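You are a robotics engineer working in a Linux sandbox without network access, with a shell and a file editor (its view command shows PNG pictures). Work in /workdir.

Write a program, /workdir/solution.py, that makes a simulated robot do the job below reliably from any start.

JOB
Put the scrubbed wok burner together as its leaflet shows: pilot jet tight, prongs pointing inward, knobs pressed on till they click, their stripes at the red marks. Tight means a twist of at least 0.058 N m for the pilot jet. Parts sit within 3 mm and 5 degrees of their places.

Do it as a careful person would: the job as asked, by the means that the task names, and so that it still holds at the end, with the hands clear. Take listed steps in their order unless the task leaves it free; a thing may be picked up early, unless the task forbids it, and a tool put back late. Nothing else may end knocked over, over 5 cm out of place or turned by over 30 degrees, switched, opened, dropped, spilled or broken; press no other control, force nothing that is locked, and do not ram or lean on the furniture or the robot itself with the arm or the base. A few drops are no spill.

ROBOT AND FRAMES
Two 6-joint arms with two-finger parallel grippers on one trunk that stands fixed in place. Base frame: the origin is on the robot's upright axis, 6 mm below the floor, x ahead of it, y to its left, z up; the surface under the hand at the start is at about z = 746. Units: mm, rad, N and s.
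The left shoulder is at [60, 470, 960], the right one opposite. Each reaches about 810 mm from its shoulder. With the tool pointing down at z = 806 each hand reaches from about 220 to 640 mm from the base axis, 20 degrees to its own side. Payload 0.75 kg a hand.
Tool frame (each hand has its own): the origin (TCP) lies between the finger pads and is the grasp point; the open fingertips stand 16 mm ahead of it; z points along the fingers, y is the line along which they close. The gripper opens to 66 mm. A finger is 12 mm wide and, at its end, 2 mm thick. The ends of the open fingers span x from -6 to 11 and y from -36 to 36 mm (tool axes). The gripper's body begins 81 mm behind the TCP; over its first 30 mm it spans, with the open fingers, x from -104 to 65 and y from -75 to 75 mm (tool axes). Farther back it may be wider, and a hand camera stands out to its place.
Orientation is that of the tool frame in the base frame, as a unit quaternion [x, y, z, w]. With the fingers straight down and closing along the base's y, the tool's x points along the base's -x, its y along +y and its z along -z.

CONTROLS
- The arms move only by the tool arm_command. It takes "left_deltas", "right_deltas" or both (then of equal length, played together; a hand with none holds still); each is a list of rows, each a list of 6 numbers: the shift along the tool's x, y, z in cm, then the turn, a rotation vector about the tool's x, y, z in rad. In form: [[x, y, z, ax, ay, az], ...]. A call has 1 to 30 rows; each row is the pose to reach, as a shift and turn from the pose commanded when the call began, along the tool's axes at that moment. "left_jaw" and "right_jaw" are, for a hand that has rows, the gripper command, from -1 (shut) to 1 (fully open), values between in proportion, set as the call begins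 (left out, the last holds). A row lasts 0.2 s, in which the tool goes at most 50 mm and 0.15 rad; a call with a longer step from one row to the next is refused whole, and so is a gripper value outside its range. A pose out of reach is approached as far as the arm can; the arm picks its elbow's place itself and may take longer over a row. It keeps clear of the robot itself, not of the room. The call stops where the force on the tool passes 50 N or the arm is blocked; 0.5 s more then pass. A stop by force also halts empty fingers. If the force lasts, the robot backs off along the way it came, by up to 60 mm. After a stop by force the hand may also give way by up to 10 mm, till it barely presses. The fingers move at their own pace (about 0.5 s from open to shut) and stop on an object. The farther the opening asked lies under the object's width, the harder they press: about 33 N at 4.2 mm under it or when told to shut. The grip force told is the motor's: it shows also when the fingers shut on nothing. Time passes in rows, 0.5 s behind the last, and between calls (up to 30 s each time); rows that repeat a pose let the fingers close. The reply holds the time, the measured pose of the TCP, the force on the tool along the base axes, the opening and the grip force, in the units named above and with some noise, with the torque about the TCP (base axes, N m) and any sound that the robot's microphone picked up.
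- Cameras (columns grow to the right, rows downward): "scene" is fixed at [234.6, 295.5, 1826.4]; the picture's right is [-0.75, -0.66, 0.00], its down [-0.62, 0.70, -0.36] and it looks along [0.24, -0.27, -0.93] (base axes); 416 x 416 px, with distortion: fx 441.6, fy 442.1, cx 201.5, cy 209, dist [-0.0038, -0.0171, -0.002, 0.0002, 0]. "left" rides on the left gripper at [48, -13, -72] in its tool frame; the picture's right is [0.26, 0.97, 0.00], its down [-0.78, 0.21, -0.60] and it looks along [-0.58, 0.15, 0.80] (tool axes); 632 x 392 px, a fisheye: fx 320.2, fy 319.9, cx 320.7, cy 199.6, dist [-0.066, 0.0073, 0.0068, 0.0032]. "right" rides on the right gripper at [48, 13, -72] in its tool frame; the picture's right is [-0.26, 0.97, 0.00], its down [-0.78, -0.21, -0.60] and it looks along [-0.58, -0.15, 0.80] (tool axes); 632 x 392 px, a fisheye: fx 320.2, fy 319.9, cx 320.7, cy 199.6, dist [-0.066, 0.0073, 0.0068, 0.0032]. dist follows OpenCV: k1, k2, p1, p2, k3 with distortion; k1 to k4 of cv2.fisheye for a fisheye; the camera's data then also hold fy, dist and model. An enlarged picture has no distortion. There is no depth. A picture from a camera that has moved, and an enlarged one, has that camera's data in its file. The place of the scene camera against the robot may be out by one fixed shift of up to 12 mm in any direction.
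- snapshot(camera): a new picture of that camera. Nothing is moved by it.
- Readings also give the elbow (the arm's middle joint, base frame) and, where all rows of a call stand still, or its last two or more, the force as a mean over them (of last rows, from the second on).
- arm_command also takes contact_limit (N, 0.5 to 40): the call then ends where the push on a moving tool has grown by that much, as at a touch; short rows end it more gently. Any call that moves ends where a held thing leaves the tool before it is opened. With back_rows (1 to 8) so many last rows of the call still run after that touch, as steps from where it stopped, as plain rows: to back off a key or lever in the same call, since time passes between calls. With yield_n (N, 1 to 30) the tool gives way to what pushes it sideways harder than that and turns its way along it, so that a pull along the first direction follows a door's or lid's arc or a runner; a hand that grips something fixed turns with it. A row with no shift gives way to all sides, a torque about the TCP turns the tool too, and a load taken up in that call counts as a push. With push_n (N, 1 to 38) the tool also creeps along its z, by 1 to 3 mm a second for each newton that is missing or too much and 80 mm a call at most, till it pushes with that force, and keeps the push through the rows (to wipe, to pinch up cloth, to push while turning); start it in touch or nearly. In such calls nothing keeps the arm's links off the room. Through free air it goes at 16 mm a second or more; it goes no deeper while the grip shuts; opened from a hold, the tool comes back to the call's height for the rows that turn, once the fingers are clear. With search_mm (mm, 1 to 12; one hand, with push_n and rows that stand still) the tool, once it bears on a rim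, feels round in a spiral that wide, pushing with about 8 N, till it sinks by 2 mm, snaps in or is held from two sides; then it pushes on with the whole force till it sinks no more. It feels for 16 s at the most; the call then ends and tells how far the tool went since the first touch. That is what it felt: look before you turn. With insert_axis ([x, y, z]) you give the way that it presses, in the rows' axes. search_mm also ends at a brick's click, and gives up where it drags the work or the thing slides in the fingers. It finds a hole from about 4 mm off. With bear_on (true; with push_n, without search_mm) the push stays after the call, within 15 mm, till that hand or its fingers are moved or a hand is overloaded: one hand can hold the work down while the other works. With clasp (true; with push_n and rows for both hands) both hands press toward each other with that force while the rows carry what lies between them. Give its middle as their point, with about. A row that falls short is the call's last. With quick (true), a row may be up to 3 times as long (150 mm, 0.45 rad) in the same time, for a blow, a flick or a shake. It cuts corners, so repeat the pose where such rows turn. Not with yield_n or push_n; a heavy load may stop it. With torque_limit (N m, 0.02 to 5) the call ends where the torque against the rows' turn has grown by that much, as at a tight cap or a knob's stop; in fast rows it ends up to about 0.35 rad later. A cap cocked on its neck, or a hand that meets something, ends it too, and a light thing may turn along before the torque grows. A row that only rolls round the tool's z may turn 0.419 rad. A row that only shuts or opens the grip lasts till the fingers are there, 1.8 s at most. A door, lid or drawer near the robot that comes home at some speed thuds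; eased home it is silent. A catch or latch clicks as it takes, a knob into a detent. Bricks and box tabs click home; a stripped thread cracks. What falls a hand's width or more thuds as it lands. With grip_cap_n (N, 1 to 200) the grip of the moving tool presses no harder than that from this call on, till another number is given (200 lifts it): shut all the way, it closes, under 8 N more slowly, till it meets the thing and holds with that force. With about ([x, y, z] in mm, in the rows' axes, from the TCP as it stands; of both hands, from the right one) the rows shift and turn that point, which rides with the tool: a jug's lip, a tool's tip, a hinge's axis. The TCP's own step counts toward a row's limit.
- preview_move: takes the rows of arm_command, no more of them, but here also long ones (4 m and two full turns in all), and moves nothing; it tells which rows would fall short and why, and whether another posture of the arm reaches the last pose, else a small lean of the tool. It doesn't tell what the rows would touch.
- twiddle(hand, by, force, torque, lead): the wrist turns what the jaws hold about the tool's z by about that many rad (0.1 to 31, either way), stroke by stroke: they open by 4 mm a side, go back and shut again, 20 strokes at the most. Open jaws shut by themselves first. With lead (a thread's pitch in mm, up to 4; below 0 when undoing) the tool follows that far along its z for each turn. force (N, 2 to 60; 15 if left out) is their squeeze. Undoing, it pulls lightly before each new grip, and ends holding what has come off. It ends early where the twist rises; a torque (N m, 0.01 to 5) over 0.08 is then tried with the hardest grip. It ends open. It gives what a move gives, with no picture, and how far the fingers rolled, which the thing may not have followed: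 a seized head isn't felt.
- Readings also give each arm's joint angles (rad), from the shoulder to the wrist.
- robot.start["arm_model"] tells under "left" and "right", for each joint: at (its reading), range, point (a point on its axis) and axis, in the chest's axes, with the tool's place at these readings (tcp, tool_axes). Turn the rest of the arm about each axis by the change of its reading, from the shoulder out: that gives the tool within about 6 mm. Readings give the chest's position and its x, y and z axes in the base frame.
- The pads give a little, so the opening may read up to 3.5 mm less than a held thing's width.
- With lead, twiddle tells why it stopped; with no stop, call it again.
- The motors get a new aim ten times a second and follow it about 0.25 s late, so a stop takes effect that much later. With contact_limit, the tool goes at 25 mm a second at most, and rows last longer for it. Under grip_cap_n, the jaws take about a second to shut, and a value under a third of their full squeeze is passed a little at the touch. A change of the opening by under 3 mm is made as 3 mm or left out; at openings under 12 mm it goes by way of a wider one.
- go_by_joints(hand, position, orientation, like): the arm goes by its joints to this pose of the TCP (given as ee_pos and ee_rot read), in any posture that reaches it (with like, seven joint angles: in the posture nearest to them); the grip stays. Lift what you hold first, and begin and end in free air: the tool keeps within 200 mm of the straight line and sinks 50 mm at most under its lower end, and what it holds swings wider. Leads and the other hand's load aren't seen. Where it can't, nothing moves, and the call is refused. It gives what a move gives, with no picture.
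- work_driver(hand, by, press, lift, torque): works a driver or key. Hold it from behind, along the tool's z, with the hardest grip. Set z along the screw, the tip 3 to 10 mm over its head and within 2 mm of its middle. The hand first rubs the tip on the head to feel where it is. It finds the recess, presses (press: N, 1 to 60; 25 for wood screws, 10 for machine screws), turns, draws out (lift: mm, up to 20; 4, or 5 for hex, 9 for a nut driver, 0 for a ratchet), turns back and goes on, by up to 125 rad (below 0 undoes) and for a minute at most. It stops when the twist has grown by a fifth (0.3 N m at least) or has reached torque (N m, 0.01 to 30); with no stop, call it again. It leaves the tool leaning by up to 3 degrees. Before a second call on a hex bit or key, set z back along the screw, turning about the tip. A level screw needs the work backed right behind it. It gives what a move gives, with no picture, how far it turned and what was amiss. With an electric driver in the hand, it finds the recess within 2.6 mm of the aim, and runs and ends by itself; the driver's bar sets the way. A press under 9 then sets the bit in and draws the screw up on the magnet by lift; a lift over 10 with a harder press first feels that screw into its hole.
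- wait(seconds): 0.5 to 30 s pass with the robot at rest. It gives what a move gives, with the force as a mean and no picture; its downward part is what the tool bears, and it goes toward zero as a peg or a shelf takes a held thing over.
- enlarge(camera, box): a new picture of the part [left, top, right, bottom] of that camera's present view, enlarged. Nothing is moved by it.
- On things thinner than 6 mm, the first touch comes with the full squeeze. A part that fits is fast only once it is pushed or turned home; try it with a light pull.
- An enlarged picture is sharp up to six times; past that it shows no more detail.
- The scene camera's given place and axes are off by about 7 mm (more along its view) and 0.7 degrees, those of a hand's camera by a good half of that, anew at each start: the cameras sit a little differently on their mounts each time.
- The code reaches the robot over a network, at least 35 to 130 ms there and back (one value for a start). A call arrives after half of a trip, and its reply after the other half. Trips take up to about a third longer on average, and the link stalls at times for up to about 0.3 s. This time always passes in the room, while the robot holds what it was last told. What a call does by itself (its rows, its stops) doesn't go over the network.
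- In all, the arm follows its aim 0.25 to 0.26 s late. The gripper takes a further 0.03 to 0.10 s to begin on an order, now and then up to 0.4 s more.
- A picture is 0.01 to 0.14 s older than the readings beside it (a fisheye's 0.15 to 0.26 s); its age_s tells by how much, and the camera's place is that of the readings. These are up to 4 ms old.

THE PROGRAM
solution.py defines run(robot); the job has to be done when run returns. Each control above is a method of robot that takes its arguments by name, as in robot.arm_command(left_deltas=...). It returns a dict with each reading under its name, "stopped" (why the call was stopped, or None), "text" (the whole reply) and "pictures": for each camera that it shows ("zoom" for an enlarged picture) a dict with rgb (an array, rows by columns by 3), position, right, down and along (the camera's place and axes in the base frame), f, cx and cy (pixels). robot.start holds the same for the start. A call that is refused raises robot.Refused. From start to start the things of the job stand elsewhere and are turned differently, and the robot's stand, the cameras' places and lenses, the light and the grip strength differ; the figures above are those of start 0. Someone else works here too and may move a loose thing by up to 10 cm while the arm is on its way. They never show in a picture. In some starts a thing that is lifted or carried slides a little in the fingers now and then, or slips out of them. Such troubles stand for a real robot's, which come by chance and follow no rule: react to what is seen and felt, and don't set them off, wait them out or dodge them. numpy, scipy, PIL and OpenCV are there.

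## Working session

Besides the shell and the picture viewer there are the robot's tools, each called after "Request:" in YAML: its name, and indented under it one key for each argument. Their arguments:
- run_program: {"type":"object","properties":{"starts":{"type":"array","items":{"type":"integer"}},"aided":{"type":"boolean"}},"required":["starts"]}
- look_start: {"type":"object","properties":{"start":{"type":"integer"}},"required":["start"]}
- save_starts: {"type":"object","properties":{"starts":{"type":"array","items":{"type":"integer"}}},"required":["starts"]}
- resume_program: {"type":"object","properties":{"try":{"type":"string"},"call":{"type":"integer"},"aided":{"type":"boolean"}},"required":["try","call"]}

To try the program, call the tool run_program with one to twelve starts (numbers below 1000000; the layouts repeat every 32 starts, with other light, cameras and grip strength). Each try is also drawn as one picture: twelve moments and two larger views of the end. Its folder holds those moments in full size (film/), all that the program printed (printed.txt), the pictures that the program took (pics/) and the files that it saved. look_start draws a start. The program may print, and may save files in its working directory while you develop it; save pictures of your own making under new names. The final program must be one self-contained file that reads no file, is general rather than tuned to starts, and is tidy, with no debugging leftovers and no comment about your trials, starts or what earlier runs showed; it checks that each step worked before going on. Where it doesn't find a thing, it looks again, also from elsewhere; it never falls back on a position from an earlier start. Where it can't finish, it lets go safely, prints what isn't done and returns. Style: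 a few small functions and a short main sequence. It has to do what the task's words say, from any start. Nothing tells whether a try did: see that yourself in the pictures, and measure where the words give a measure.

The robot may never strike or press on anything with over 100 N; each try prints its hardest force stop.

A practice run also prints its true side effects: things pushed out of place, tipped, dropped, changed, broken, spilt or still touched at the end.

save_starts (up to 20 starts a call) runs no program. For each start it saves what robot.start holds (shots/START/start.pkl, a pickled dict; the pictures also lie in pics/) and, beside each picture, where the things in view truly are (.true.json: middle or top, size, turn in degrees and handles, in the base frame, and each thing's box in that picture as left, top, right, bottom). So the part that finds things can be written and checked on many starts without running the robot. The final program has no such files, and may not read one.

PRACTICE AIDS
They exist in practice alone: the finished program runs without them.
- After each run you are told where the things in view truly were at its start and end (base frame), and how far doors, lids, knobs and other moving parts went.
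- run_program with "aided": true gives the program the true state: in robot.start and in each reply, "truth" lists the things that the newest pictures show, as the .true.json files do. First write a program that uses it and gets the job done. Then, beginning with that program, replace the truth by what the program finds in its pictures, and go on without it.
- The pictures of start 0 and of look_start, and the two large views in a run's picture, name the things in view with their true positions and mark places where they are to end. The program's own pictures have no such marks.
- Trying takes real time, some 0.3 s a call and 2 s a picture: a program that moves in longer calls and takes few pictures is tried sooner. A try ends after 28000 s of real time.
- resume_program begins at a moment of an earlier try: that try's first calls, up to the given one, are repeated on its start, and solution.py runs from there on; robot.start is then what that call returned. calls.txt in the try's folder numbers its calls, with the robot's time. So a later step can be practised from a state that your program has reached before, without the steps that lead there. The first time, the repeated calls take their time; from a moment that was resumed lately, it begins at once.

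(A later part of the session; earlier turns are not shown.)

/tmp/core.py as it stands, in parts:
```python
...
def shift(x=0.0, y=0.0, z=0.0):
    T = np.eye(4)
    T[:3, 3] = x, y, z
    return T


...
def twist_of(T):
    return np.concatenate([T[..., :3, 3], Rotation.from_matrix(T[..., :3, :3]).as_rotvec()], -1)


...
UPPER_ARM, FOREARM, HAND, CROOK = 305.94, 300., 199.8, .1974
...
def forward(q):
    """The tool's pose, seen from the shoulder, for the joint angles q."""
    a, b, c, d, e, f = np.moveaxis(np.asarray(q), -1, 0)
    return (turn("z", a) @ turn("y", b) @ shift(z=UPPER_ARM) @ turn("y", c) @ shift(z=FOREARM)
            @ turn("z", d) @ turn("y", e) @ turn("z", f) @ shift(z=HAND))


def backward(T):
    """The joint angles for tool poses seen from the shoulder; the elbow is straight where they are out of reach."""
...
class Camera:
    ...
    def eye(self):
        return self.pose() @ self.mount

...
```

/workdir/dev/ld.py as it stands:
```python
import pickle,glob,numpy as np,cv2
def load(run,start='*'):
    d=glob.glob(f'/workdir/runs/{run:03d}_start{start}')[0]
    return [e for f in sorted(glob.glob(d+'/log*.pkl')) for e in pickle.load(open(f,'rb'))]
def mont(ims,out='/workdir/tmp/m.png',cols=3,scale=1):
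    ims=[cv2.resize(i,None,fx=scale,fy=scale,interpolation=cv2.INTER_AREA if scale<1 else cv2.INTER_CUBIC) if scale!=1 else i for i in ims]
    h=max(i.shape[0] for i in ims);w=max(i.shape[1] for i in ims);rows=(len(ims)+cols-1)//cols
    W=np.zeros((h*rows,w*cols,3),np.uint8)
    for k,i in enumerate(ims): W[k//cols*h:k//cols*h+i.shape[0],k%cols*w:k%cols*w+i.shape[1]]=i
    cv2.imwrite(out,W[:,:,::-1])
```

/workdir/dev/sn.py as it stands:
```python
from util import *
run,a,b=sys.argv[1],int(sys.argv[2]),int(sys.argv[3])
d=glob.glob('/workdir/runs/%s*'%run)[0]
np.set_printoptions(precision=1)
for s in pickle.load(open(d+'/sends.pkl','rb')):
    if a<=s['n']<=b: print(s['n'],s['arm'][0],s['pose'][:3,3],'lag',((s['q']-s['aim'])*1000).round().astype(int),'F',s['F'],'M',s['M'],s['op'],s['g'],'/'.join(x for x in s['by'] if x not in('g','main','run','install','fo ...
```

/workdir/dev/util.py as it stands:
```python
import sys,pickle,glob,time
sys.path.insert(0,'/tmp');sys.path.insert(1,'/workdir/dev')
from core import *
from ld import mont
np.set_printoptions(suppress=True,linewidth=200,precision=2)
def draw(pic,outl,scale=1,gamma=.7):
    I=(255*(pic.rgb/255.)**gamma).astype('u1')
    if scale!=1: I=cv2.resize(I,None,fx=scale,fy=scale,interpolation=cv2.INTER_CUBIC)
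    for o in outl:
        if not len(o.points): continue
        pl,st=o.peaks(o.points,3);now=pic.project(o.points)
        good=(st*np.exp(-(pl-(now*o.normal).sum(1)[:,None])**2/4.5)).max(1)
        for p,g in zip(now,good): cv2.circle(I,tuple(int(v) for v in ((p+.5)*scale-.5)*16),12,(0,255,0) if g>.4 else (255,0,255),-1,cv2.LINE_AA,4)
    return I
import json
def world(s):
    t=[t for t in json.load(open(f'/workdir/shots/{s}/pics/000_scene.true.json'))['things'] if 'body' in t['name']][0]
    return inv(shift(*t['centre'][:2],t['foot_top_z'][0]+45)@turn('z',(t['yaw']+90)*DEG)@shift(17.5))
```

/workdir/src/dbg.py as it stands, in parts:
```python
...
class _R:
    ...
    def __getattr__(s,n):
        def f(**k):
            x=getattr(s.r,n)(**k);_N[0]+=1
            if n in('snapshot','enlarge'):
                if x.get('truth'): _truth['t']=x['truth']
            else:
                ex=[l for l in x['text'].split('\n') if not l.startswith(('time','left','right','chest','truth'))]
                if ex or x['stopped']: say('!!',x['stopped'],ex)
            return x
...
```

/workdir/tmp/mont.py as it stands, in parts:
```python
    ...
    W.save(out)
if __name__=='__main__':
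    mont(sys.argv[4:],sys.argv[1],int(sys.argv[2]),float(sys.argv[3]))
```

```bash
cd /workdir/dev; grep -v 'track\|jaws\|MISHAP\|sink' ../runs/019_start1/log.txt | cut -c1-130
```

```text
[183] TRIAL burner ring (0, 41, 21) 16 35 True 0.526517996248374
[194]    == shut 0.88 t 373.7 op 21.4 slant 35.0 lean -0.5 com [-7.3 41.1 19.7] tipz 22.7 z -44.0 F 3.37
[196]    == lift 0.87 t 376.2 op 21.1 slant 34.7 lean -1.7 com [-6.9 41.4 19.1] tipz 22.8 z -41.3 F -9.1
[197] !! stopped in row 7 (right hand): the arm was blocked; the commanded pose is now the measured one ['stops so far: 1', 'stopp
[197] blocked at [  47.5 -318.3   -0.2] 378.5
[198] !! None ['stops so far: 1']
[198] after [  47.5 -318.3   -0.3]
[199] !! None ['stops so far: 1']
[199] jumped [  45.7 -318.8   -0.4] [ -1.3 -52.1 -15.3  11.6   2.1 -13.3] 380.3
[200] !! None ['stops so far: 1']
[201]    == wiggle 0.90 t 382.1 op 21.1 slant 34.1 lean -1.6 com [-6.8 41.4 19. ] tipz 22.5 z -13.6 F -7.5
[202] !! None ['stops so far: 1']
[203]    == wait 0.90 t 393.1 op 21.1 slant 34.0 lean -1.6 com [-6.8 41.3 19. ] tipz 22.5 z -13.4 F -7.5
[204] !! None ['stops so far: 1']
[205] !! None ['stops so far: 1']
[206] !! None ['stops so far: 1']
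[207] !! None ['stops so far: 1']
[208] !! None ['stops so far: 1']
[209] !! None ['stops so far: 1']
[210] !! None ['stops so far: 1']
[211] !! None ['stops so far: 1']
[212] !! None ['stops so far: 1']
[213] !! None ['stops so far: 1']
[214] !! None ['stops so far: 1']
[215] !! None ['stops so far: 1']
[216] !! None ['stops so far: 1']
[217] TRIAL burner ring (0, 41, 21) 16 35 False 1.709499872400953
[218] !! None ['stops so far: 1']
[219] !! None ['stops so far: 1']
[221] !! None ['stops so far: 1']
[222] !! None ['stops so far: 1']
[223] !! None ['stops so far: 1']
[224] !! None ['stops so far: 1']
[225] !! None ['stops so far: 1']
[226] !! None ['stops so far: 1']
[227]    == shut 0.71 t 420.1 op 20.5 slant -35.2 lean 0.0 com [12.1 41.4 22.4] tipz 23.1 z -43.7 F 1.1
[228] !! None ['stops so far: 1']
[229]    == lift 0.72 t 422.6 op 20.5 slant -34.9 lean -1.0 com [12.  41.8 21.7] tipz 23.1 z -42.5 F -9.7
[230] !! stopped in row 7 (right hand): the arm was blocked; the commanded pose is now the measured one ['stops so far: 2', 'stopp
[230] blocked at [  58.  -326.4    4.5] 425.0
[231] !! None ['stops so far: 2']
[231] after [  58.  -326.3    4.5]
[232] !! None ['stops so far: 2']
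[232] jumped [  57.1 -326.6    4.2] [  0.1 -62.3  -3.8 -15.2  -2.   12.9] 426.9
[233] !! None ['stops so far: 2']
[234]    == wiggle 0.70 t 428.6 op 20.5 slant -34.9 lean -1.5 com [11.8 41.9 21.4] tipz 23.2 z -42.6 F -12.9
[235] !! None ['stops so far: 2']
[236]    == wait 0.70 t 439.7 op 20.5 slant -34.9 lean -1.4 com [11.8 41.9 21.4] tipz 23.2 z -42.6 F -12.63
[237] !! None ['stops so far: 2']
[238] !! None ['stops so far: 2']
[239] !! None ['stops so far: 2']
[240] !! None ['stops so far: 2']
[241] !! None ['stops so far: 2']
[242] !! None ['stops so far: 2']
[243] TRIAL burner ring (0, 41, 18) 16 35 True 0.5594345756402191
[244] !! None ['stops so far: 2']
[245] !! None ['stops so far: 2']
[247] !! None ['stops so far: 2']
[248] !! None ['stops so far: 2']
[249] !! None ['stops so far: 2']
[250] !! None ['stops so far: 2']
[251] !! None ['stops so far: 2']
[252] !! None ['stops so far: 2']
[253] !! None ['stops so far: 2']
[254]    == shut 0.73 t 461.0 op 22.0 slant 35.1 lean -0.8 com [ -7.8 -40.8  19.3] tipz 21.7 z -44.4 F 5.51
[255] !! None ['stops so far: 2']
[256]    == lift 0.71 t 463.5 op 21.4 slant 27.0 lean -1.6 com [ -5.  -41.4  23.1] tipz 22.1 z -36.3 F -6.5
[257] !! None ['stops so far: 2']
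[258]    == wiggle 0.72 t 467.6 op 21.4 slant 20.1 lean -3.1 com [ -2.9 -41.2  26.2] tipz 22.6 z -29.8 F -5.0
[259] !! None ['stops so far: 2']
[260]    == wait 0.72 t 478.6 op 21.4 slant 19.9 lean -3.2 com [ -2.8 -41.3  26.7] tipz 22.9 z -30.1 F -5.07
[261] !! None ['stops so far: 2']
[262] !! None ['stops so far: 2']
[263] !! None ['stops so far: 2']
[264] !! None ['stops so far: 2']
[265] !! None ['stops so far: 2']
[266] !! None ['stops so far: 2']
[267] !! None ['stops so far: 2']
[268] TRIAL burner ring (0, 41, 21) 16 45 True 1.0777534483797446
[269] !! None ['stops so far: 2']
[270] !! None ['stops so far: 2']
[271] !! None ['stops so far: 2']
[273] !! None ['stops so far: 2']
[274] !! None ['stops so far: 2']
[275] !! None ['stops so far: 2']
[276] !! None ['stops so far: 2']
[277] !! None ['stops so far: 2']
[278] !! None ['stops so far: 2']
[279]    == shut 0.88 t 505.0 op 22.0 slant 45.2 lean 0.4 com [-12.2  40.7  21.2] tipz 27.6 z -44.8 F 6.43
[280] !! stopped in row 7 (right hand): the held thing left the tool; the commanded pose is now the measured one ['stops so far: 2
[280] blocked at [  79.5 -318.8    5.2] 508.0
[281] !! None ['stops so far: 2']
[281] after [  79.5 -318.8    5.2]
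[282] !! None ['stops so far: 2']
[282] jumped [  78.  -321.1    4. ] [ -2.3 -11.1  -3.5   0.1  -0.2  -3.8] 509.8
[283] !! None ['stops so far: 2']
[284]    == lift 0.44 t 511.4 op 0.0 slant 56.5 lean 9.3 com [-16.6  34.5  20.9] tipz 26.8 z -27.9 F -1.0
[285] !! None ['stops so far: 2']
[286]    == wiggle 0.59 t 515.2 op 0.0 slant 42.2 lean 14.2 com [-23.7  31.9  18.5] tipz 25.3 z -30.3 F 0.8
[287] !! None ['stops so far: 2']
[288]    == wait 0.62 t 526.2 op 0.0 slant 38.9 lean 13.4 com [-25.3  31.   19.4] tipz 26.5 z -32.0 F 1.01
[289] !! None ['stops so far: 2']
[290] !! None ['stops so far: 2']
[291] !! None ['stops so far: 2']
[292] !! None ['stops so far: 2']
[293] !! None ['stops so far: 2']
[294] !! None ['stops so far: 2']
[295] !! None ['stops so far: 2']
[296] !! None ['stops so far: 2']
[297] TRIAL burner ring (0, 41, 18) 16 25 True 0.14853940035937885
[298] !! None ['stops so far: 2']
[299] !! None ['stops so far: 2']
[300] !! None ['stops so far: 2']
[302] !! None ['stops so far: 2']
[303] !! None ['stops so far: 2']
[304] !! None ['stops so far: 2']
[305] !! None ['stops so far: 2']
[306] !! None ['stops so far: 2']
[307] !! None ['stops so far: 2']
[308] !! None ['stops so far: 2']
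[309]    == shut 0.88 t 553.6 op 4.3 slant 24.6 lean -1.0 com [ -5.  -33.7  30.3] tipz 29.0 z -45.0 F 23.52
[310] !! None ['stops so far: 2']
[311]    == lift 0.87 t 556.0 op 4.0 slant 23.0 lean 0.8 com [ -3.7 -34.   29.8] tipz 29.0 z -44.3 F -1.3
[312] !! None ['stops so far: 2']
[313]    == wiggle 0.87 t 560.3 op 4.0 slant 23.8 lean 0.5 com [ -3.9 -33.9  30.1] tipz 29.2 z -43.0 F -3.6
[314] !! None ['stops so far: 2']
[315]    == wait 0.87 t 571.3 op 4.0 slant 24.0 lean 0.4 com [ -3.9 -33.8  30.1] tipz 29.2 z -43.1 F -4.32
[316] !! None ['stops so far: 2']
[317] !! None ['stops so far: 2']
[318] !! None ['stops so far: 2']
[319] !! None ['stops so far: 2']
[320] !! None ['stops so far: 2']
[321] !! None ['stops so far: 2']
[322] !! None ['stops so far: 2']
[323] TRIAL burner ring (0, 41, 12) 16 20 True 0.014171639262764213
[324] !! None ['stops so far: 2']
[325] !! None ['stops so far: 2']
[326] !! None ['stops so far: 2']
[328] !! None ['stops so far: 2']
[329] !! None ['stops so far: 2']
[330] !! None ['stops so far: 2']
[331] !! None ['stops so far: 2']
[332] !! None ['stops so far: 2']
[333] !! None ['stops so far: 2']
[334]    == shut 0.78 t 596.0 op 22.3 slant 19.9 lean -0.1 com [-2.1 41.3 15.2] tipz 14.3 z -43.7 F 1.82
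[335] !! None ['stops so far: 2']
[336]    == lift 0.78 t 598.5 op 21.7 slant 12.6 lean 1.7 com [-1.  41.6 17.7] tipz 14.4 z -35.9 F -7.5
[337] !! stopped in row 8 (right hand): the arm was blocked; the commanded pose is now the measured one ['stops so far: 3', 'stopp
[337] blocked at [  55.3 -323.2    6. ] 601.1
[338] !! None ['stops so far: 3']
[338] after [  55.3 -323.2    6. ]
[339] !! None ['stops so far: 3']
[339] jumped [  55.5 -322.9    6.1] [ -1.1 -44.7  -6.1   9.   -4.4  -8.4] 602.9
[340] !! None ['stops so far: 3']
[341]    == wiggle 0.77 t 604.7 op 21.7 slant 12.4 lean 0.8 com [-0.7 41.8 17.7] tipz 14.9 z -37.2 F -7.5
[342] !! None ['stops so far: 3']
[343]    == wait 0.76 t 615.7 op 21.7 slant 12.5 lean 0.9 com [-0.6 41.8 17.7] tipz 14.9 z -37.2 F -8.05
[344] !! None ['stops so far: 3']
[345] !! None ['stops so far: 3']
[346] !! None ['stops so far: 3']
[347] !! None ['stops so far: 3']
[348] !! None ['stops so far: 3']
[349] !! None ['stops so far: 3']
[350] !! None ['stops so far: 3']
[351] TRIAL flame ring (0, 44, 8) 16 35 True 0.5326673541288562
[352] !! None ['stops so far: 3']
[353] !! None ['stops so far: 3']
[355] !! None ['stops so far: 3']
[356] !! None ['stops so far: 3']
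[357] !! None ['stops so far: 3']
[358] !! None ['stops so far: 3']
[359] !! None ['stops so far: 3']
[360] !! None ['stops so far: 3']
[361]    == shut 0.93 t 635.3 op 15.5 slant 35.1 lean -0.7 com [  2.9 -44.1   8.8] tipz 6.9 z -45.2 F 5.55
[362] !! None ['stops so far: 3']
[363]    == lift 0.93 t 638.0 op 15.5 slant 34.2 lean -1.3 com [  2.2 -44.2   9.1] tipz 7.0 z -29.5 F -8.0
[364] !! None ['stops so far: 3']
[365]    == wiggle 0.91 t 642.7 op 15.5 slant 34.0 lean -1.3 com [  2.1 -44.3   9.4] tipz 7.3 z -17.6 F -1.8
[366] !! None ['stops so far: 3']
[367]    == wait 0.91 t 653.7 op 15.5 slant 33.9 lean -1.5 com [  2.1 -44.3   9.6] tipz 7.4 z -17.8 F -2.65
[368] !! None ['stops so far: 3']
[369] !! None ['stops so far: 3']
[370] !! None ['stops so far: 3']
[371] !! None ['stops so far: 3']
[372] !! None ['stops so far: 3']
[373] !! None ['stops so far: 3']
[374] !! None ['stops so far: 3']
[375] !! None ['stops so far: 3']
[376] !! None ['stops so far: 3']
[377] !! None ['stops so far: 3']
[378] TRIAL flame ring (0, 44, 8) 16 50 True inf
[378] TRIAL flame ring (0, 44, 5) 16 35 True 0.5145244129809666
[379] !! None ['stops so far: 3']
[380] !! None ['stops so far: 3']
[382] !! None ['stops so far: 3']
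[383] !! None ['stops so far: 3']
[384] !! None ['stops so far: 3']
[385] !! None ['stops so far: 3']
[386] !! None ['stops so far: 3']
[387] !! None ['stops so far: 3']
[388]    == shut 0.87 t 677.4 op 15.5 slant 34.9 lean 0.2 com [ 2.  44.1  9.3] tipz 8.3 z -45.0 F 1.42
[389] !! None ['stops so far: 3']
[390]    == lift 0.89 t 679.9 op 15.5 slant 34.3 lean -0.2 com [ 1.8 44.1  9.1] tipz 8.5 z -29.2 F -7.6
[391] !! None ['stops so far: 3']
[392]    == wiggle 0.86 t 684.0 op 15.5 slant 33.8 lean -0.2 com [ 1.7 44.1  9.2] tipz 8.6 z -16.6 F -3.2
[393] !! None ['stops so far: 3']
[394]    == wait 0.86 t 695.2 op 15.5 slant 33.7 lean -0.1 com [ 1.6 44.1  9.3] tipz 8.6 z -16.8 F -3.01
[395] !! None ['stops so far: 3']
[396] !! None ['stops so far: 3']
[397] !! None ['stops so far: 3']
[398] !! None ['stops so far: 3']
[399] !! None ['stops so far: 3']
[400] !! None ['stops so far: 3']
[401] !! None ['stops so far: 3']
[402] !! None ['stops so far: 3']
[403] !! None ['stops so far: 3']
[404] !! None ['stops so far: 3']
[405] !! None ['stops so far: 3']
```

```bash
cd /workdir/dev; sed -i "s/'chest','truth'))/'chest','truth','stops so'))/" ../src/dbg.py; sed -i "s/'lag',/np.array2string(s['q'][1:3],precision=3),'lag',/; s/'M',s\['M'\],//" sn.py; python sn.py 019 193 208;  python sn.py 019 226 240; python sn.py 019 253 258; python sn.py 019 300 312
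```

```text
193 r [  60.2 -316.   -11.3] [1.167 0.843] lag [-1  8 -4 -1  5  6] F [1.2, -1.2, 3.9] 21.4 32.7 trial/jaws
195 r [  54.7 -318.7   -7.8] [1.157 0.844] lag [ 0 70 15 -8 -7 10] F [7.9, 0.6, -9.1] 21.1 33.1 trial/go
197 r [  47.5 -318.3   -0.2] [1.158 0.816] lag [  2  56   8 -12  -4  12] F [0.5, 0.6, -4.1] 21.1 33.2 trial/go
200 r [  60.3 -315.5   18.1] [1.117 0.838] lag [  2  60   6 -15   8  21] F [6.0, 0.0, -7.5] 21.1 32.5 trial/go
204 r [  61.7 -315.5   15.3] [1.116 0.851] lag [  1  22  13 -10  -2  14] F [-0.4, 0.2, -3.8] 21.1 32.7 trial/glide
205 r [  62.1 -316.    11.1] [1.129 0.838] lag [-1 15 22 -8 -5 16] F [-5.5, -0.3, -4.2] 21.1 33.0 trial/glide
206 r [  59.9 -316.3   -1. ] [1.145 0.848] lag [ -1  12  12 -16  -1  17] F [0.3, -0.4, -3.8] 21.1 33.1 trial/glide
207 r [  61.2 -315.7   -7.6] [1.164 0.834] lag [  0  16  18 -18   2  20] F [-4.3, -0.8, -4.0] 21.1 33.6 trial/glide
208 r [  61.  -316.    -9.4] [1.169 0.831] lag [ -1  16  15 -20   7  22] F [-4.9, -0.6, -3.2] 21.1 33.5 trial/sink
226 r [  69.4 -321.6   -6.1] [1.213 0.726] lag [ -3  14   1   7   6 -15] F [-4.6, -2.7, 1.3] 20.5 32.8 trial/jaws
228 r [  62.9 -324.1   -3.9] [1.206 0.731] lag [-1 77 11  7 -5 -7] F [8.5, 3.7, -9.7] 20.5 33.1 trial/go
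230 r [  58.  -326.4    4.5] [1.208 0.698] lag [ 1 63  4 10 -1 -8] F [1.6, 0.5, -3.6] 20.5 33.1 trial/go
233 r [  62.7 -325.3   -4.1] [1.206 0.735] lag [  3 110  11  13   1 -13] F [17.2, 9.2, -12.9] 20.5 33.2 trial/go
237 r [  70.9 -321.6    1.1] [1.205 0.717] lag [  2 109  16  14   7 -17] F [11.7, 5.9, -12.5] 20.5 33.0 trial/glide
238 r [  72.6 -320.1    0.8] [1.206 0.716] lag [  3  78  15  13   1 -14] F [9.8, 5.3, -10.0] 20.5 33.1 trial/sink
239 r [  73.5 -319.8    0.9] [1.205 0.716] lag [  2  73  15  14  -1 -13] F [11.1, 5.0, -9.5] 20.5 33.4 trial/sink
240 r [  73.7 -319.6    0.9] [1.206 0.716] lag [  3  70  14  13   2 -14] F [6.5, 3.4, -8.5] 20.5 32.8 trial/sink
253 r [  75.9 -318.   -12.1] [1.189 0.808] lag [ 0  0 17 -8 -6  3] F [-1.3, -0.6, 6.1] 22.0 32.9 trial/jaws
255 r [  70.7 -318.6   -1.2] [1.171 0.798] lag [ 1 54  9  6  1 -6] F [4.8, 0.8, -6.5] 21.4 32.6 trial/go
257 r [  72.2 -318.4    5.5] [1.147 0.825] lag [  1  28  13  16  -4 -17] F [3.7, 1.1, -5.0] 21.4 32.8 trial/go
300 r [  69.6 -328.6   12.4] [1.161 0.704] lag [-3  6  3  6  1 -1] F [1.2, 0.2, 0.7] 34.1 0.0 trial/travel
302 r [  68.5 -329.7    5. ] [1.168 0.716] lag [ 2  1 14  1 -5  2] F [0.9, 0.8, 1.5] 34.1 0.1 trial/glide
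303 r [  70.9 -327.4   -2.2] [1.194 0.689] lag [ 3  9 13 -4 -2  0] F [-6.2, -2.7, 1.0] 34.1 0.0 trial/glide
304 r [  70.7 -327.3   -2.6] [1.194 0.688] lag [ 3  7 -7  6  5 -5] F [3.4, 3.1, 5.4] 33.8 0.1 trial/glide
305 r [  71.  -327.1   -2.8] [1.193 0.694] lag [  6   1 -12   1  11 -11] F [1.5, 2.8, 11.8] 34.1 0.2 trial/glide
306 r [  71.1 -327.1   -2.9] [1.186 0.709] lag [  9 -15  -8 -11   8 -20] F [-1.2, 1.6, 17.0] 34.4 1.5 trial/glide
307 r [  71.4 -327.3   -3. ] [1.186 0.711] lag [ 12 -34  -5 -19   8 -22] F [-7.9, 0.4, 25.5] 34.7 2.7 trial/glide
308 r [  72.1 -325.1   -3.1] [1.185 0.713] lag [ 15 -35  -3 -20  -1 -32] F [-3.7, 0.5, 23.1] 4.3 32.9 trial/jaws
310 r [  65.3 -329.4   -2.1] [1.186 0.698] lag [ 6 32 12  5 -3 -5] F [1.7, 2.0, -1.3] 4.0 32.8 trial/go
312 r [  66.9 -331.3   -0.5] [1.18  0.713] lag [-3 36 11  6 -3 -1] F [5.6, 1.1, -3.6] 4.0 32.9 trial/go
```

```bash
cd /workdir/dev; cat > tq.py <<'E'
from util import *
import matplotlib
E
python tq.py; cat > tq.py <<'E'
from util import *
def tau(s):
    q=s['q'];now=forward(q);mv=forward(q+1e-5*np.eye(6))
    J=np.c_[(mv[:,:3,3]-now[:3,3])/1000,twist_of(mv@inv(now))[:,3:]].T/1e-5
    return J.T@np.r_[s['F'],s['M']]
def plot(panels,fn,W=420,H=320,cols=3):
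    out=[]
    for title,series in panels:
        I=np.full((H,W,3),255,'u1');X=np.concatenate([s[0] for s in series]);Y=np.concatenate([s[1] for s in series])
        x0,x1,y0,y1=X.min(),X.max(),Y.min(),Y.max();f=lambda x,y:(int(40+(x-x0)/(x1-x0+1e-9)*(W-50)),int(H-20-(y-y0)/(y1-y0+1e-9)*(H-40)))
        def ticks(a,b):
            st=10**np.floor(np.log10((b-a)/2+1e-12));st*=1 if (b-a)/st<8 else 2 if (b-a)/st<16 else 5
            return np.arange(np.ceil(a/st),np.floor(b/st)+1)*st
        for t in ticks(x0,x1): cv2.line(I,f(t,y0),f(t,y1),(220,)*3);cv2.putText(I,'%g'%t,(f(t,y0)[0]-10,H-5),0,.35,(0,0,0))
        for t in ticks(y0,y1): cv2.line(I,f(x0,t),f(x1,t),(220,)*3);cv2.putText(I,'%g'%round(t,6),(2,f(x0,t)[1]+3),0,.35,(0,0,0))
        for (x,y),c in zip(series,[(255,0,0),(0,0,255),(0,160,0),(0,0,0),(200,0,200),(0,160,200)]):
            for a,b in zip(x,y): cv2.circle(I,f(a,b),2,c,-1)
        cv2.putText(I,title,(50,14),0,.45,(0,0,0));out.append(I)
    while len(out)%cols: out.append(out[0]*0+255)
    cv2.imwrite(fn,np.vstack([np.hstack(out[i:i+cols]) for i in range(0,len(out),cols)]))
if __name__=='__main__':
    S=[s for r in sys.argv[1:] for s in pickle.load(open(glob.glob('/workdir/runs/%s*/sends.pkl'%r)[0],'rb')) if s['arm']=='right']
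    L=np.array([(s['q']-s['aim'])*1000 for s in S]);T=np.array([tau(s) for s in S]);g=np.array([s['g']>10 for s in S])
    plot([('joint %d'%j,[(L[~g,j],T[~g,j]),(L[g,j],T[g,j])]) for j in range(6)],'/tmp/m.png')
E
python tq.py 017 019
```

```text
Traceback (most recent call last):
  File "/workdir/dev/tq.py", line 2, in <module>
    import matplotlib
ModuleNotFoundError: No module named 'matplotlib'
```

View /tmp/m.png

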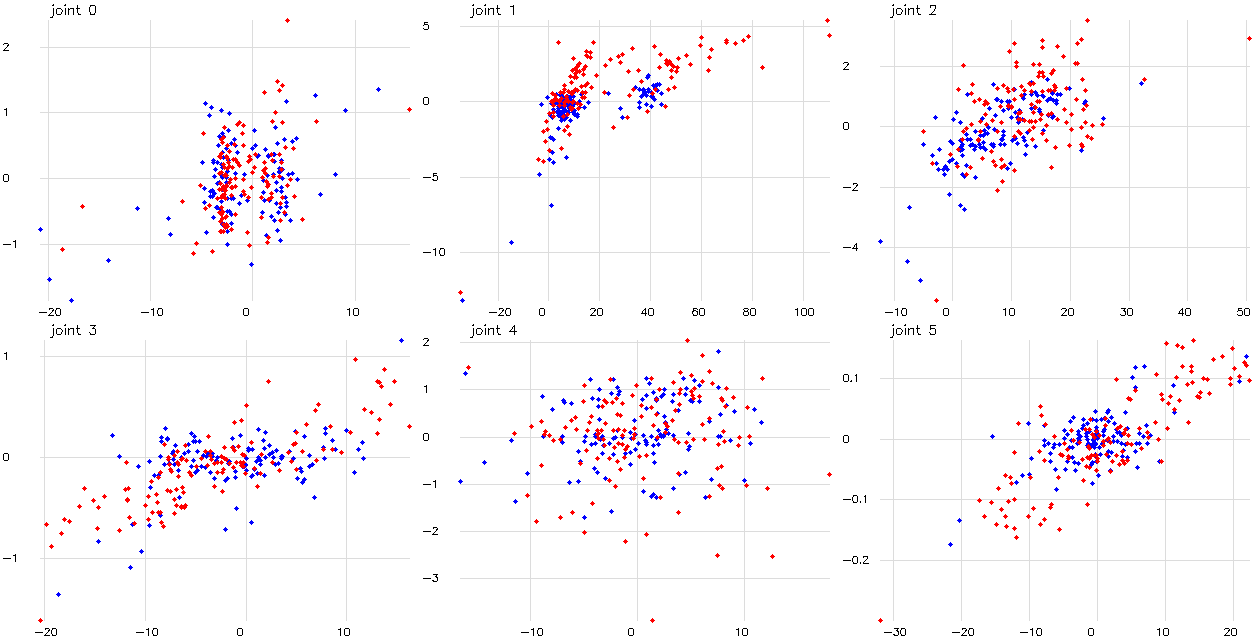

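```bash
cd /workdir/dev
cat > jr.py <<'E'
from tq import *
P=[[] for _ in range(6)]
for r in sys.argv[1:]:
  for d in glob.glob('/workdir/runs/%s*/sends.pkl'%r):
    A=pickle.load(open(d,'rb'))
    for arm in('left','right'):
        S=[s for s in A if s['arm']==arm]
        for a,b in zip(S,S[1:]):
            if abs(b['q']-a['q']).max()<.045 and abs(b['F'][2])<2.5 and abs(a['F'][2])<2.5:
                for j in range(6): P[j].append(((b['aim'][j]-a['q'][j])*1000,(b['q'][j]-a['q'][j])*1000,a['way'][j]!=b['way'][j]))
P=[np.array(p) for p in P]
plot([('joint %d: moved vs drive (red=reversal)'%j,[(p[p[:,2]==k,0],p[p[:,2]==k,1]) for k in(0,1)]) for j,p in enumerate(P)],'/tmp/m.png',H=400)
E
python jr.py 017 019; python sn.py 017 94 115 | cut -c1-150;  python sn.py 017 155 172 | cut -c1-150
```

```text
95 r [-3.7 -3.  65.8] [1.196 0.51 ] lag [ 4 19  2 -6 12  9] F [-5.3, -5.0, -1.7] 40.0 33.5 place/glide
98 r [-4.3 -6.9 54.7] [1.186 0.569] lag [ 3 47  5 -6  7  9] F [6.8, 7.2, -2.5] 40.0 33.7 place/glide
99 r [-2.4 -4.8 60.3] [1.183 0.561] lag [ 3 48 14 -9  8  4] F [5.3, 3.9, -3.1] 40.0 32.6 place/trim
100 r [-3.6 -4.8 61.5] [1.182 0.56 ] lag [ 3 47 12 -5  3 -1] F [0.6, 1.2, -3.9] 40.0 33.0 place/trim
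101 r [-2.8 -5.4 61.5] [1.179 0.565] lag [ 2 15 17  3 -3 -6] F [1.2, 1.2, -1.9] 40.0 33.1 place/trim
102 r [-3.6 -5.6 60.5] [1.179 0.569] lag [-3 13 20 -2 -5 -4] F [2.5, 1.8, -1.1] 40.0 32.4 place/trim
103 r [-4.4 -6.7 54.4] [1.181 0.584] lag [-3 12 17  0 -5  2] F [3.3, 1.9, -0.2] 40.0 33.2 place/sink
104 r [-4.4 -6.9 52.1] [1.181 0.592] lag [-3 10 22 -4 -9  1] F [3.1, 2.7, -0.6] 40.0 33.3 place/sink
105 r [-4.4 -6.9 52. ] [1.181 0.592] lag [-3  7 19 -6 -4  3] F [-0.2, -0.4, 0.1] 40.0 32.8 place/sink
106 r [-3.7 -6.5 51.4] [1.183 0.591] lag [-3  6 16 -7 -3  4] F [-0.3, 0.2, 0.3] 40.0 33.0 place/sink
107 r [-3.9 -6.7 49.2] [1.182 0.601] lag [-3  3 23 -3 -8  0] F [0.8, 0.8, -0.6] 40.0 32.8 place/sink
108 r [-3.9 -6.6 46.7] [1.187 0.598] lag [-2  4 18 -7 -4  4] F [0.6, 1.0, -0.9] 40.0 33.0 place/sink
109 r [-4.  -6.7 44.3] [1.188 0.607] lag [-3  2 24 -2 -9  0] F [0.2, -0.2, 0.2] 40.0 32.9 place/sink
110 r [-3.9 -6.6 42.1] [1.191 0.607] lag [-3  2 22 -3 -7  0] F [1.4, 0.1, -0.2] 40.0 32.9 place/sink
111 r [-4.  -6.5 39.4] [1.193 0.613] lag [ -2   1  25  -5 -11   1] F [0.6, -1.0, 0.2] 40.0 33.0 place/sink
112 r [-3.9 -6.4 39.4] [1.194 0.611] lag [-2  0 23 -6 -9  3] F [-0.1, -0.5, 1.4] 40.0 32.9 place/sink
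113 r [-3.7 -6.2 39.4] [1.194 0.613] lag [ -3  -1  24  -2 -10  -1] F [-1.5, -1.4, 2.5] 40.0 33.0 place/sink
114 r [-3.6 -6.  39.2] [1.196 0.61 ] lag [-3 -1 20 -4 -7  0] F [-1.9, -1.7, 3.3] 40.0 32.9 place/sink
115 r [-3.6 -5.8 39. ] [1.195 0.613] lag [-3 -2 22  0 -9 -2] F [-2.5, -2.2, 3.7] 40.0 33.0 place/sink
156 r [-6.7 -8.  65.5] [1.124 0.666] lag [-4 49  0  0 12  1] F [7.0, 5.7, -2.4] 40.9 32.5 place/glide
157 r [-6.5 -9.8 60.1] [1.125 0.68 ] lag [-3 22 14 -1 -2  4] F [4.0, 2.5, -1.4] 40.9 32.9 place/trim
158 r [-5.1 -6.9 69.8] [1.119 0.666] lag [ 1 48 15  1  6 -4] F [1.5, 1.6, -3.4] 40.9 33.3 place/trim
159 r [ -6.2 -10.   65.5] [1.119 0.673] lag [  0  17   7   9  -3 -12] F [1.1, 1.4, -1.7] 40.9 33.1 place/trim
160 r [ -6.2 -10.1  65.5] [1.118 0.676] lag [ 0 14  9  0  8 -4] F [-3.5, -2.7, -1.1] 40.9 33.0 place/trim
161 r [-6.  -8.3 66.4] [1.12  0.672] lag [-5 14  5  3 10 -4] F [-1.8, -2.7, -0.3] 40.9 33.1 place/trim
162 r [-6.  -8.5 65.9] [1.12  0.672] lag [-3 13  5  5  2 -5] F [0.4, -0.6, -0.5] 40.9 32.3 place/trim
163 r [-6.5 -9.  64.9] [1.118 0.679] lag [-2 10 12  4 -4 -8] F [1.0, 0.7, -1.2] 40.9 33.4 place/trim
164 r [-5.5 -9.1 65.1] [1.118 0.681] lag [-2  9 13  4  0 -8] F [0.5, 1.4, -0.8] 40.9 32.9 place/trim
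165 r [-5.9 -9.  64.8] [1.118 0.681] lag [-2  9 13 -4 -8 -2] F [-0.1, 0.7, 0.0] 40.9 33.2 place/trim
166 r [-6.1 -9.1 63.3] [1.119 0.685] lag [-2  7 14 -4  0 -1] F [-1.8, -1.7, -0.1] 40.9 33.2 place/sink
167 r [-6.7 -9.5 58. ] [1.128 0.683] lag [-2 13  9 -8  8  4] F [-3.1, -1.9, -0.8] 40.9 32.9 place/sink
168 r [-6.1 -8.8 58.2] [1.129 0.681] lag [-3 11  5 -2 10  0] F [0.5, 0.6, 0.3] 40.9 33.2 place/sink
169 r [-6.  -9.  57.2] [1.129 0.686] lag [-3  8  8 -1  8 -2] F [1.1, 0.4, 0.0] 40.9 32.8 place/sink
170 r [-5.9 -8.6 54.6] [1.134 0.686] lag [-3  9  4 -2  9 -1] F [1.3, 0.6, 0.7] 40.9 33.2 place/sink
171 r [-5.8 -8.5 54.2] [1.133 0.688] lag [-3  7  6 -2  8 -1] F [-4.1, -4.2, 3.4] 40.9 32.6 place/sink
172 r [-5.6 -8.1 53.7] [1.136 0.686] lag [-2  8  2 -2 10 -1] F [0.7, -0.9, 0.7] 40.9 33.1 place/sink
```

View /tmp/m.png

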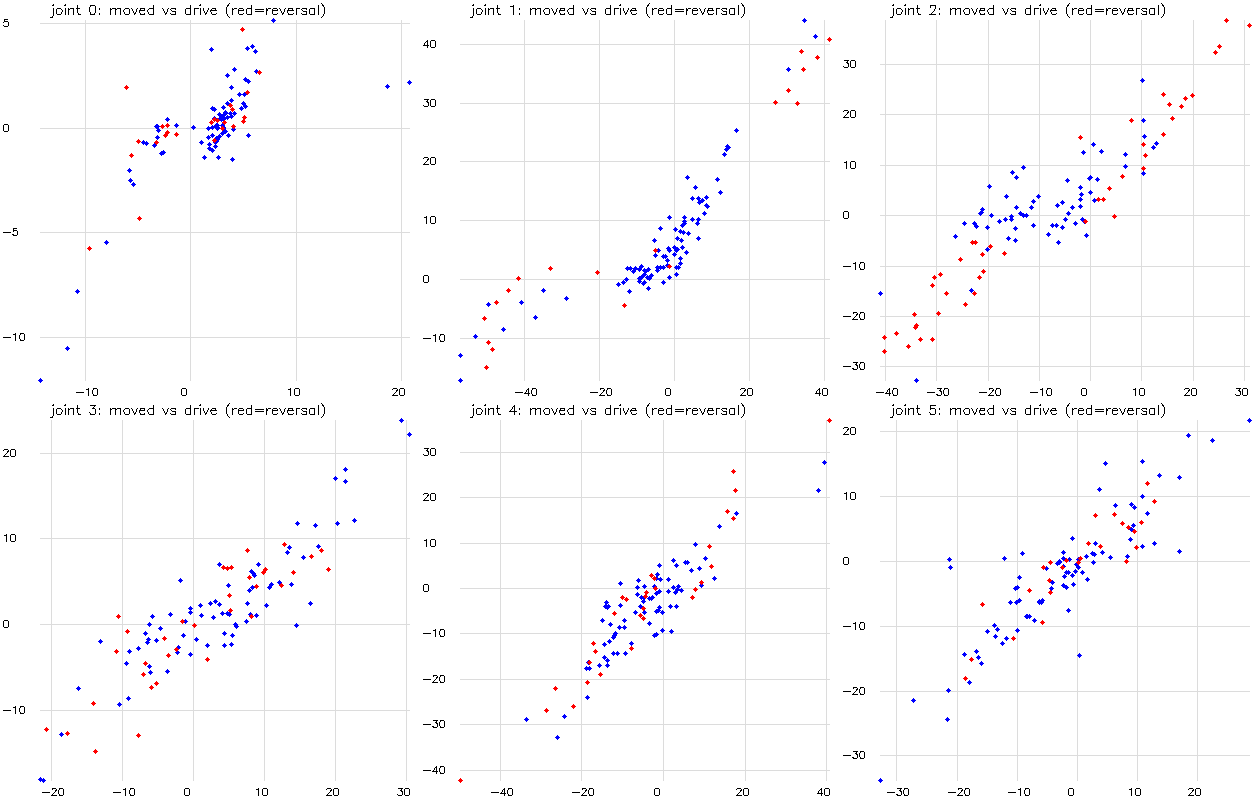

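```bash
cd /workdir/dev; cat ld.py; cat e5.py; cat lib0.py | head -70; ls -la ../runs/011_start1
```

```text
import pickle,glob,numpy as np,cv2
def load(run,start='*'):
    d=glob.glob(f'/workdir/runs/{run:03d}_start{start}')[0]
    return [e for f in sorted(glob.glob(d+'/log*.pkl')) for e in pickle.load(open(f,'rb'))]
def mont(ims,out='/workdir/tmp/m.png',cols=3,scale=1):
    ims=[cv2.resize(i,None,fx=scale,fy=scale,interpolation=cv2.INTER_AREA if scale<1 else cv2.INTER_CUBIC) if scale!=1 else i for i in ims]
    h=max(i.shape[0] for i in ims);w=max(i.shape[1] for i in ims);rows=(len(ims)+cols-1)//cols
    W=np.zeros((h*rows,w*cols,3),np.uint8)
    for k,i in enumerate(ims): W[k//cols*h:k//cols*h+i.shape[0],k%cols*w:k%cols*w+i.shape[1]]=i
    cv2.imwrite(out,W[:,:,::-1])
def run(robot):
    try: main(robot)
    finally: save()
def main(robot):
    np.set_printoptions(suppress=True,linewidth=200,precision=1)
    R=Arm(robot,'right')
    R.joint(pose([540,-40,930],tool(40,40,0)))
    q0=ik('right',R.cmd)
    def step(tag,q,hold=0,n=1):
        a=ik('right',R.cmd)
        Ts=[fk('right',a+(q-a)*k/n) for k in list(range(1,n+1))+[n]*hold]
        Ds=[inv(R.cmd)@X for X in Ts]
        R.last=robot.arm_command(right_deltas=[list(D[:3,3]/10)+list(Rot.from_matrix(D[:3,:3]).as_rotvec()) for D in Ds]);R.cmd=Ts[-1];R.log(tag)
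        r=ik('right',R.read())
        print(tag,round(R.last['time'],1),'cmd',(q-q0)*1e3,'read',(r-q0)*1e3,'err',(r-q)*1e3,R.last['right_wrist_force'])
    u=np.array([1,1,-1,1,1,1.]);w=np.array([1,4,4,1.5,2,1.5])
    step('big',q0-.08*u,n=4);step('big',q0,n=4)
    for k in range(3): step('hold',q0)
    q=q0.copy()
    for k in range(10): q=q+.002*u;step('+2',q)
    for k in range(2): step('hold',q,hold=5)
    for k in range(16): q=q-.001*u*w;step('-w',q)
    for k in range(10): q=q-.002*u;step('-2',q)
    for k in range(2): step('hold',q,hold=5)
    for d in (.06,.005,.005,.01,.01,.02,.02,.001,.001,.001,-.06,-.005,-.005,-.01,-.01,-.02,-.02,-.001,-.001,-.001):
        q=q+d*u;step(f'{d}',q,hold=2)
    u=np.array([1,1,1,1,1,1.])
    for d in (.06,.005,.005,.01,.01,-.06,-.005,-.005,-.01,-.01):
        q=q+d*u;step(f'slow{d}',q,n=8)
import numpy as np, cv2, pickle, time
from scipy.spatial.transform import Rotation as Rot
SIDE={'left':-1,'right':1}
def rot(v): return Rot.from_rotvec(v).as_matrix()
def rz(a): return rot([0,0,a])
def ry(a): return rot([0,a,0])
def pose(p=(0,0,0),R=np.eye(3)):
    T=np.eye(4);T[:3,:3]=R;T[:3,3]=p;return T
inv=np.linalg.inv
def tool(az,tilt,roll=0): return rz(np.radians(az))@ry(np.pi-np.radians(tilt))@rz(np.radians(roll))
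L1,L2,L3,OFF=305.94,300.,199.8,0.1974
def fk(n,q):
    s=SIDE[n];Y=rz(s*q[0]);p=np.array([60,-470*s,960.])+Y@ry(q[1]+OFF)@[0,0,L1]
    F=Y@ry(q[1]+q[2]);p=p+F@[0,0,L2];R=F@rz(s*q[3])@ry(q[4])@rz(s*q[5])
    return pose(p+R@[0,0,L3],R)
def ik(n,T):
    s=SIDE[n];w=T[:3,3]-L3*T[:3,2]-[60,-470*s,960.];d=np.linalg.norm(w)
    if d>L1+L2-3: return None
    yaw=np.arctan2(w[1],w[0]);e=np.arccos((d*d-L1*L1-L2*L2)/(2*L1*L2))
    a=np.arctan2(np.hypot(w[0],w[1]),w[2])-np.arctan2(L2*np.sin(e),L1+L2*np.cos(e))
    M=(rz(yaw)@ry(a+e)).T@T[:3,:3]
    return np.array([s*yaw,a-OFF,e+OFF,s*np.arctan2(M[1,2],M[0,2]),np.arccos(M[2,2]),s*np.arctan2(M[2,1],-M[2,0])])
def ok(n,T):
    q=ik(n,T)
    return q is not None and abs(q[3])<3 and .15<q[4]<2.15 and abs(q[5])<3.0 and q[1]<1.2
LOG=[]
class Arm:
    def __init__(s,robot,name):
        s.r=robot;s.n=name;s.last=robot.start;s.cmd=s.read()
    def read(s):
        return pose(s.last[s.n+'_ee_pos'],Rot.from_quat(s.last[s.n+'_ee_rot']).as_matrix())
    def log(s,tag):
        LOG.append(dict(tag=tag,hand=s.n,cmd=s.cmd.copy(),**{k:v for k,v in s.last.items() if k!='pictures'}))
    def rep(s,tag):
        E=s.read();s.log(tag)
        print(tag,s.n,np.round(s.cmd[:3,3],1),'err',np.round(E[:3,3]-s.cmd[:3,3],1),np.round(np.degrees(Rot.from_matrix(E[:3,:3]@s.cmd[:3,:3].T).as_rotvec()),2),'F',s.last[s.n+'_wrist_force'],'op',s.last[s.n+'_opening'],s.last['stopped'] or '')
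    def go(s,T,step=30,hold=0,jaw=None,quiet=False,**kw):
        D=inv(s.cmd)@T;d=D[:3,3];w=Rot.from_matrix(D[:3,:3]).as_rotvec()
        n=int(max(1,np.ceil(np.linalg.norm(d)/step),np.ceil(np.linalg.norm(w)/.12)))
        rows=[list(d*k/n/10)+list(w*k/n) for k in list(range(1,n+1))+[n]*hold]
        if jaw is not None: kw[s.n+'_jaw']=jaw
        s.last=s.r.arm_command(**{s.n+'_deltas':rows},**kw)
        s.cmd=T.copy()
        s.log('go') if quiet else s.rep('go')
    def jump(s,T,quiet=False):
        q=ik(s.n,T)
        s.last=s.r.go_by_joints(hand=s.n,position=list(T[:3,3]),orientation=list(Rot.from_matrix(T[:3,:3]).as_quat()),like=list(np.insert(q,2,0)))
        s.cmd=T.copy()
        s.log('jump') if quiet else s.rep('jump')
    def joint(s,T):
        a,b=ik(s.n,s.cmd),ik(s.n,T);n=int(np.abs(b-a).sum()/.1)+1
        Ts=[fk(s.n,a+(b-a)*k/n) for k in range(1,n+1)]
        for i in range(0,n,30):
            Ds=[inv(s.cmd)@X for X in Ts[i:i+30]]
            s.last=s.r.arm_command(**{s.n+'_deltas':[list(D[:3,3]/10)+list(Rot.from_matrix(D[:3,:3]).as_rotvec()) for D in Ds]});s.cmd=Ts[i:i+30][-1]
        s.log('joint')
    def shot(s,box=None,cam=None):
        cam=cam or s.n
        r=s.r.enlarge(camera=cam,box=[int(b) for b in box]) if box is not None else s.r.snapshot(camera=cam)
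        p=list(r['pictures'].values())[0]
        LOG.append(dict(tag='shot',hand=s.n,cam=cam,pic=p,cmd=s.cmd.copy(),**{k:v for k,v in s.last.items() if k!='pictures'}))
        return p
def save():
    for i in range(0,len(LOG),25): pickle.dump(LOG[i:i+25],open(f'log{i:05d}.pkl','wb'))
def camtool(n):
    s=SIDE[n]
    return pose([48,13*s,-72],np.array([[-.26*s,.97,0],[-.78,-.21*s,-.6],[-.58,-.15*s,.8]]).T)
total 1392
drwxr-xr-x  2 agent agent    4096 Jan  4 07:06 .
drwxr-xr-x 26 agent agent    4096 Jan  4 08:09 ..
-rw-r--r--  1 agent agent    1219 Jan  1  1970 calls.txt
-rw-r--r--  1 agent agent 1152463 Jan  1  1970 film.png
-rw-r--r--  1 agent agent  234969 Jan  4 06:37 log.pkl
-rw-r--r--  1 agent agent    8831 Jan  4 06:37 printed.txt
-rw-r--r--  1 agent agent    4909 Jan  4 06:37 solution.py
```

```bash
cd /workdir/dev; cat > /tmp/a.py <<'E'
import sys;sys.path.insert(0,'/workdir/dev')
from util import *
from ld import load
np.set_printoptions(precision=1)
L=load(11,1);print(L[5]['text']);S=shift(60,-470,960)
R=[]
for e in L[1:]:
    j=np.delete(e['right_joint angles'],2)+[0,CROOK,-CROOK,0,0,0]
    E=shift(*e['right_ee_pos']);E[:3,:3]=Rotation.from_quat(e['right_ee_rot']).as_matrix()
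    q=backward(inv(S)@E);a=backward(inv(S)@e['cmd']);R.append(np.r_[(q-j)*1e3,(S@forward(j)-E)[:3,3]])
    if len(R)<34: print(e['tag'],((a-backward(inv(S)@L[0]['cmd']))*1e3).round().astype(int),((j-backward(inv(S)@L[0]['cmd']))*1e3).round().astype(int),((q-j)*1e3).round().astype(int))
np.set_printoptions(precision=2);print(np.mean(R,0),np.std(R,0))
E
python /tmp/a.py
```

```text
time: 11.2
left_ee_pos: [344.4, 73.0, 1006.9]
left_ee_rot: [0.002, 1.0, 0.007, -0.004]
left_wrist_force: [1.2, -1.7, 0.5]
left_mean force: [1.09, -1.32, 0.66]
left_ft_torque: [0.07, 0.05, -0.01]
left_opening: 66.0
left_grasp_force: 0.0
left_joint angles: [0.949, 0.482, 0.0, 1.061, 0.0, 1.616, 0.944]
left_elbow: [171.9, 313.9, 1198.0]
right_ee_pos: [539.5, -41.2, 930.9]
right_ee_rot: [-0.324, 0.882, 0.117, 0.322]
right_wrist_force: [-4.1, -2.9, 0.4]
right_mean force: [-3.66, -3.43, 0.02]
right_ft_torque: [0.07, -0.1, 0.04]
right_opening: 66.0
right_grasp_force: 0.1
right_joint angles: [0.737, 0.637, 0.0, 1.211, -0.044, 0.593, 0.059]
right_elbow: [228.0, -318.0, 1165.9]
right joints allow a turn about the tool's z of: [2.967, -3.142]
chest position: [0.0, -0.0, 959.9]
chest axes: [[1.0, 0.0, 0.0], [0.0, 1.0, 0.0], [0.0, 0.0, 1.0]]
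big [-80 -80  80 -80 -80 -80] [-79 -49  63 -69 -64 -85] [-1 -2  1  0  2  1]
big [0 0 0 0 0 0] [ -2  -4   7   2  -5 -10] [ 0 -3  2  2  1  0]
hold [0 0 0 0 0 0] [ -2  -4   5   2  -5 -10] [ 0 -2  3  2  2  0]
hold [0 0 0 0 0 0] [ -2  -4   5   2  -5 -10] [ 0 -2  3  2  2  0]
hold [0 0 0 0 0 0] [ -2  -4   5   2  -5 -10] [ 0 -2  3  2  2  0]
+2 [ 2  2 -2  2  2  2] [-1  1 -5  1 13  6] [ 0 -2  2  0 -1  2]
+2 [ 4  4 -4  4  4  4] [ 3  5 -9 -1 15 11] [-1 -3  5  2 -3 -3]
+2 [ 6  6 -6  6  6  6] [ 3  5 -9 11 18  1] [ 0 -3  3 -6 -2  6]
+2 [ 8  8 -8  8  8  8] [  5   8 -12  11  18   1] [-1 -2  3 -1 -1  2]
+2 [ 10  10 -10  10  10  10] [  5   8 -12  11  20   3] [ 0 -2  3 -1 -3 -1]
+2 [ 12  12 -12  12  12  12] [  8  13 -16  11  20   8] [ 1 -2  4  1 -2  1]
+2 [ 14  14 -14  14  14  14] [ 10  13 -16  13  23  10] [ 0 -2  4  0 -1  0]
+2 [ 16  16 -16  16  16  16] [ 13  13 -16  13  25  15] [ 0 -1  3  0 -2  0]
+2 [ 18  18 -18  18  18  18] [ 17  17 -21  13  29  22] [ 0 -2  4 -1 -4  1]
+2 [ 20  20 -20  20  20  20] [ 17  22 -26  15  32  22] [ 0 -2  0 -3  0  3]
hold [ 20  20 -20  20  20  20] [ 17  22 -26  15  32  22] [ 0 -2  0 -3  0  3]
hold [ 20  20 -20  20  20  20] [ 17  22 -26  15  32  22] [ 0 -2  0 -3  0  3]
-w [ 19  16 -16  18  18  19] [ 17  22 -26  15  30  22] [ 0 -2  2 -1 -2  2]
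-w [ 18  12 -12  17  16  17] [ 17  22 -26  16  29  22] [ 0 -2  2  2 -2 -1]
-w [17  8 -8 16 14 16] [ 17  22 -26  18  29  22] [ 0 -1  0  1  2 -1]
-w [16  4 -4 14 12 14] [ 17  22 -19  23  29   8] [ 1 -2  1 -3  0  2]
-w [15  0  0 12 10 13] [ 17  22 -19  25  29   4] [ 0 -2  2 -4 -1  5]
-w [14 -4  4 11  8 11] [17 22 -3  9 13 18] [-1 -3  4  0 -2  0]
-w [13 -8  8  9  6 10] [17 22 -2  9 13 18] [-1 -3  3  0 -2  0]
-w [ 12 -12  12   8   4   8] [15 20 -2  8 13 17] [ 1 -1  2 -3 -2  3]
-w [ 11 -16  16   7   2   6] [15 17  0  8 13 17] [-1 -3  5 -1 -4 -2]
-w [ 10 -20  20   5   0   5] [13 13  7  4  9 13] [ 0 -2  1  0  2  0]
-w [  9 -24  24   3  -2   4] [13  8  9  2  8 13] [ 1  0  0 -1  2  3]
-w [  8 -28  28   2  -4   2] [11  7 10  2  8 11] [ 0 -3  2  1 -1  0]
-w [  7 -32  32   1  -6   0] [10  3 14  1  8 10] [ 0 -3  3 -1 -3  1]
-w [  6 -36  36  -1  -8  -1] [10 -6 23 -6  2 10] [ 1 -1  1 -2  2  3]
-w [  5 -40  40  -3 -10  -2] [ 6 -7 23  1  2  1] [ 1 -1  2  0  1  0]
-w [  4 -44  44  -4 -12  -4] [  6 -14  35  -5  -6  -1] [ 0 -2  1  2  0  0]
[ 0.07 -2.01  2.25 -0.41 -0.83  1.21  0.24  0.23 -0.46] [0.52 0.78 1.34 1.66 1.71 1.82 0.25 0.28 0.38]
```

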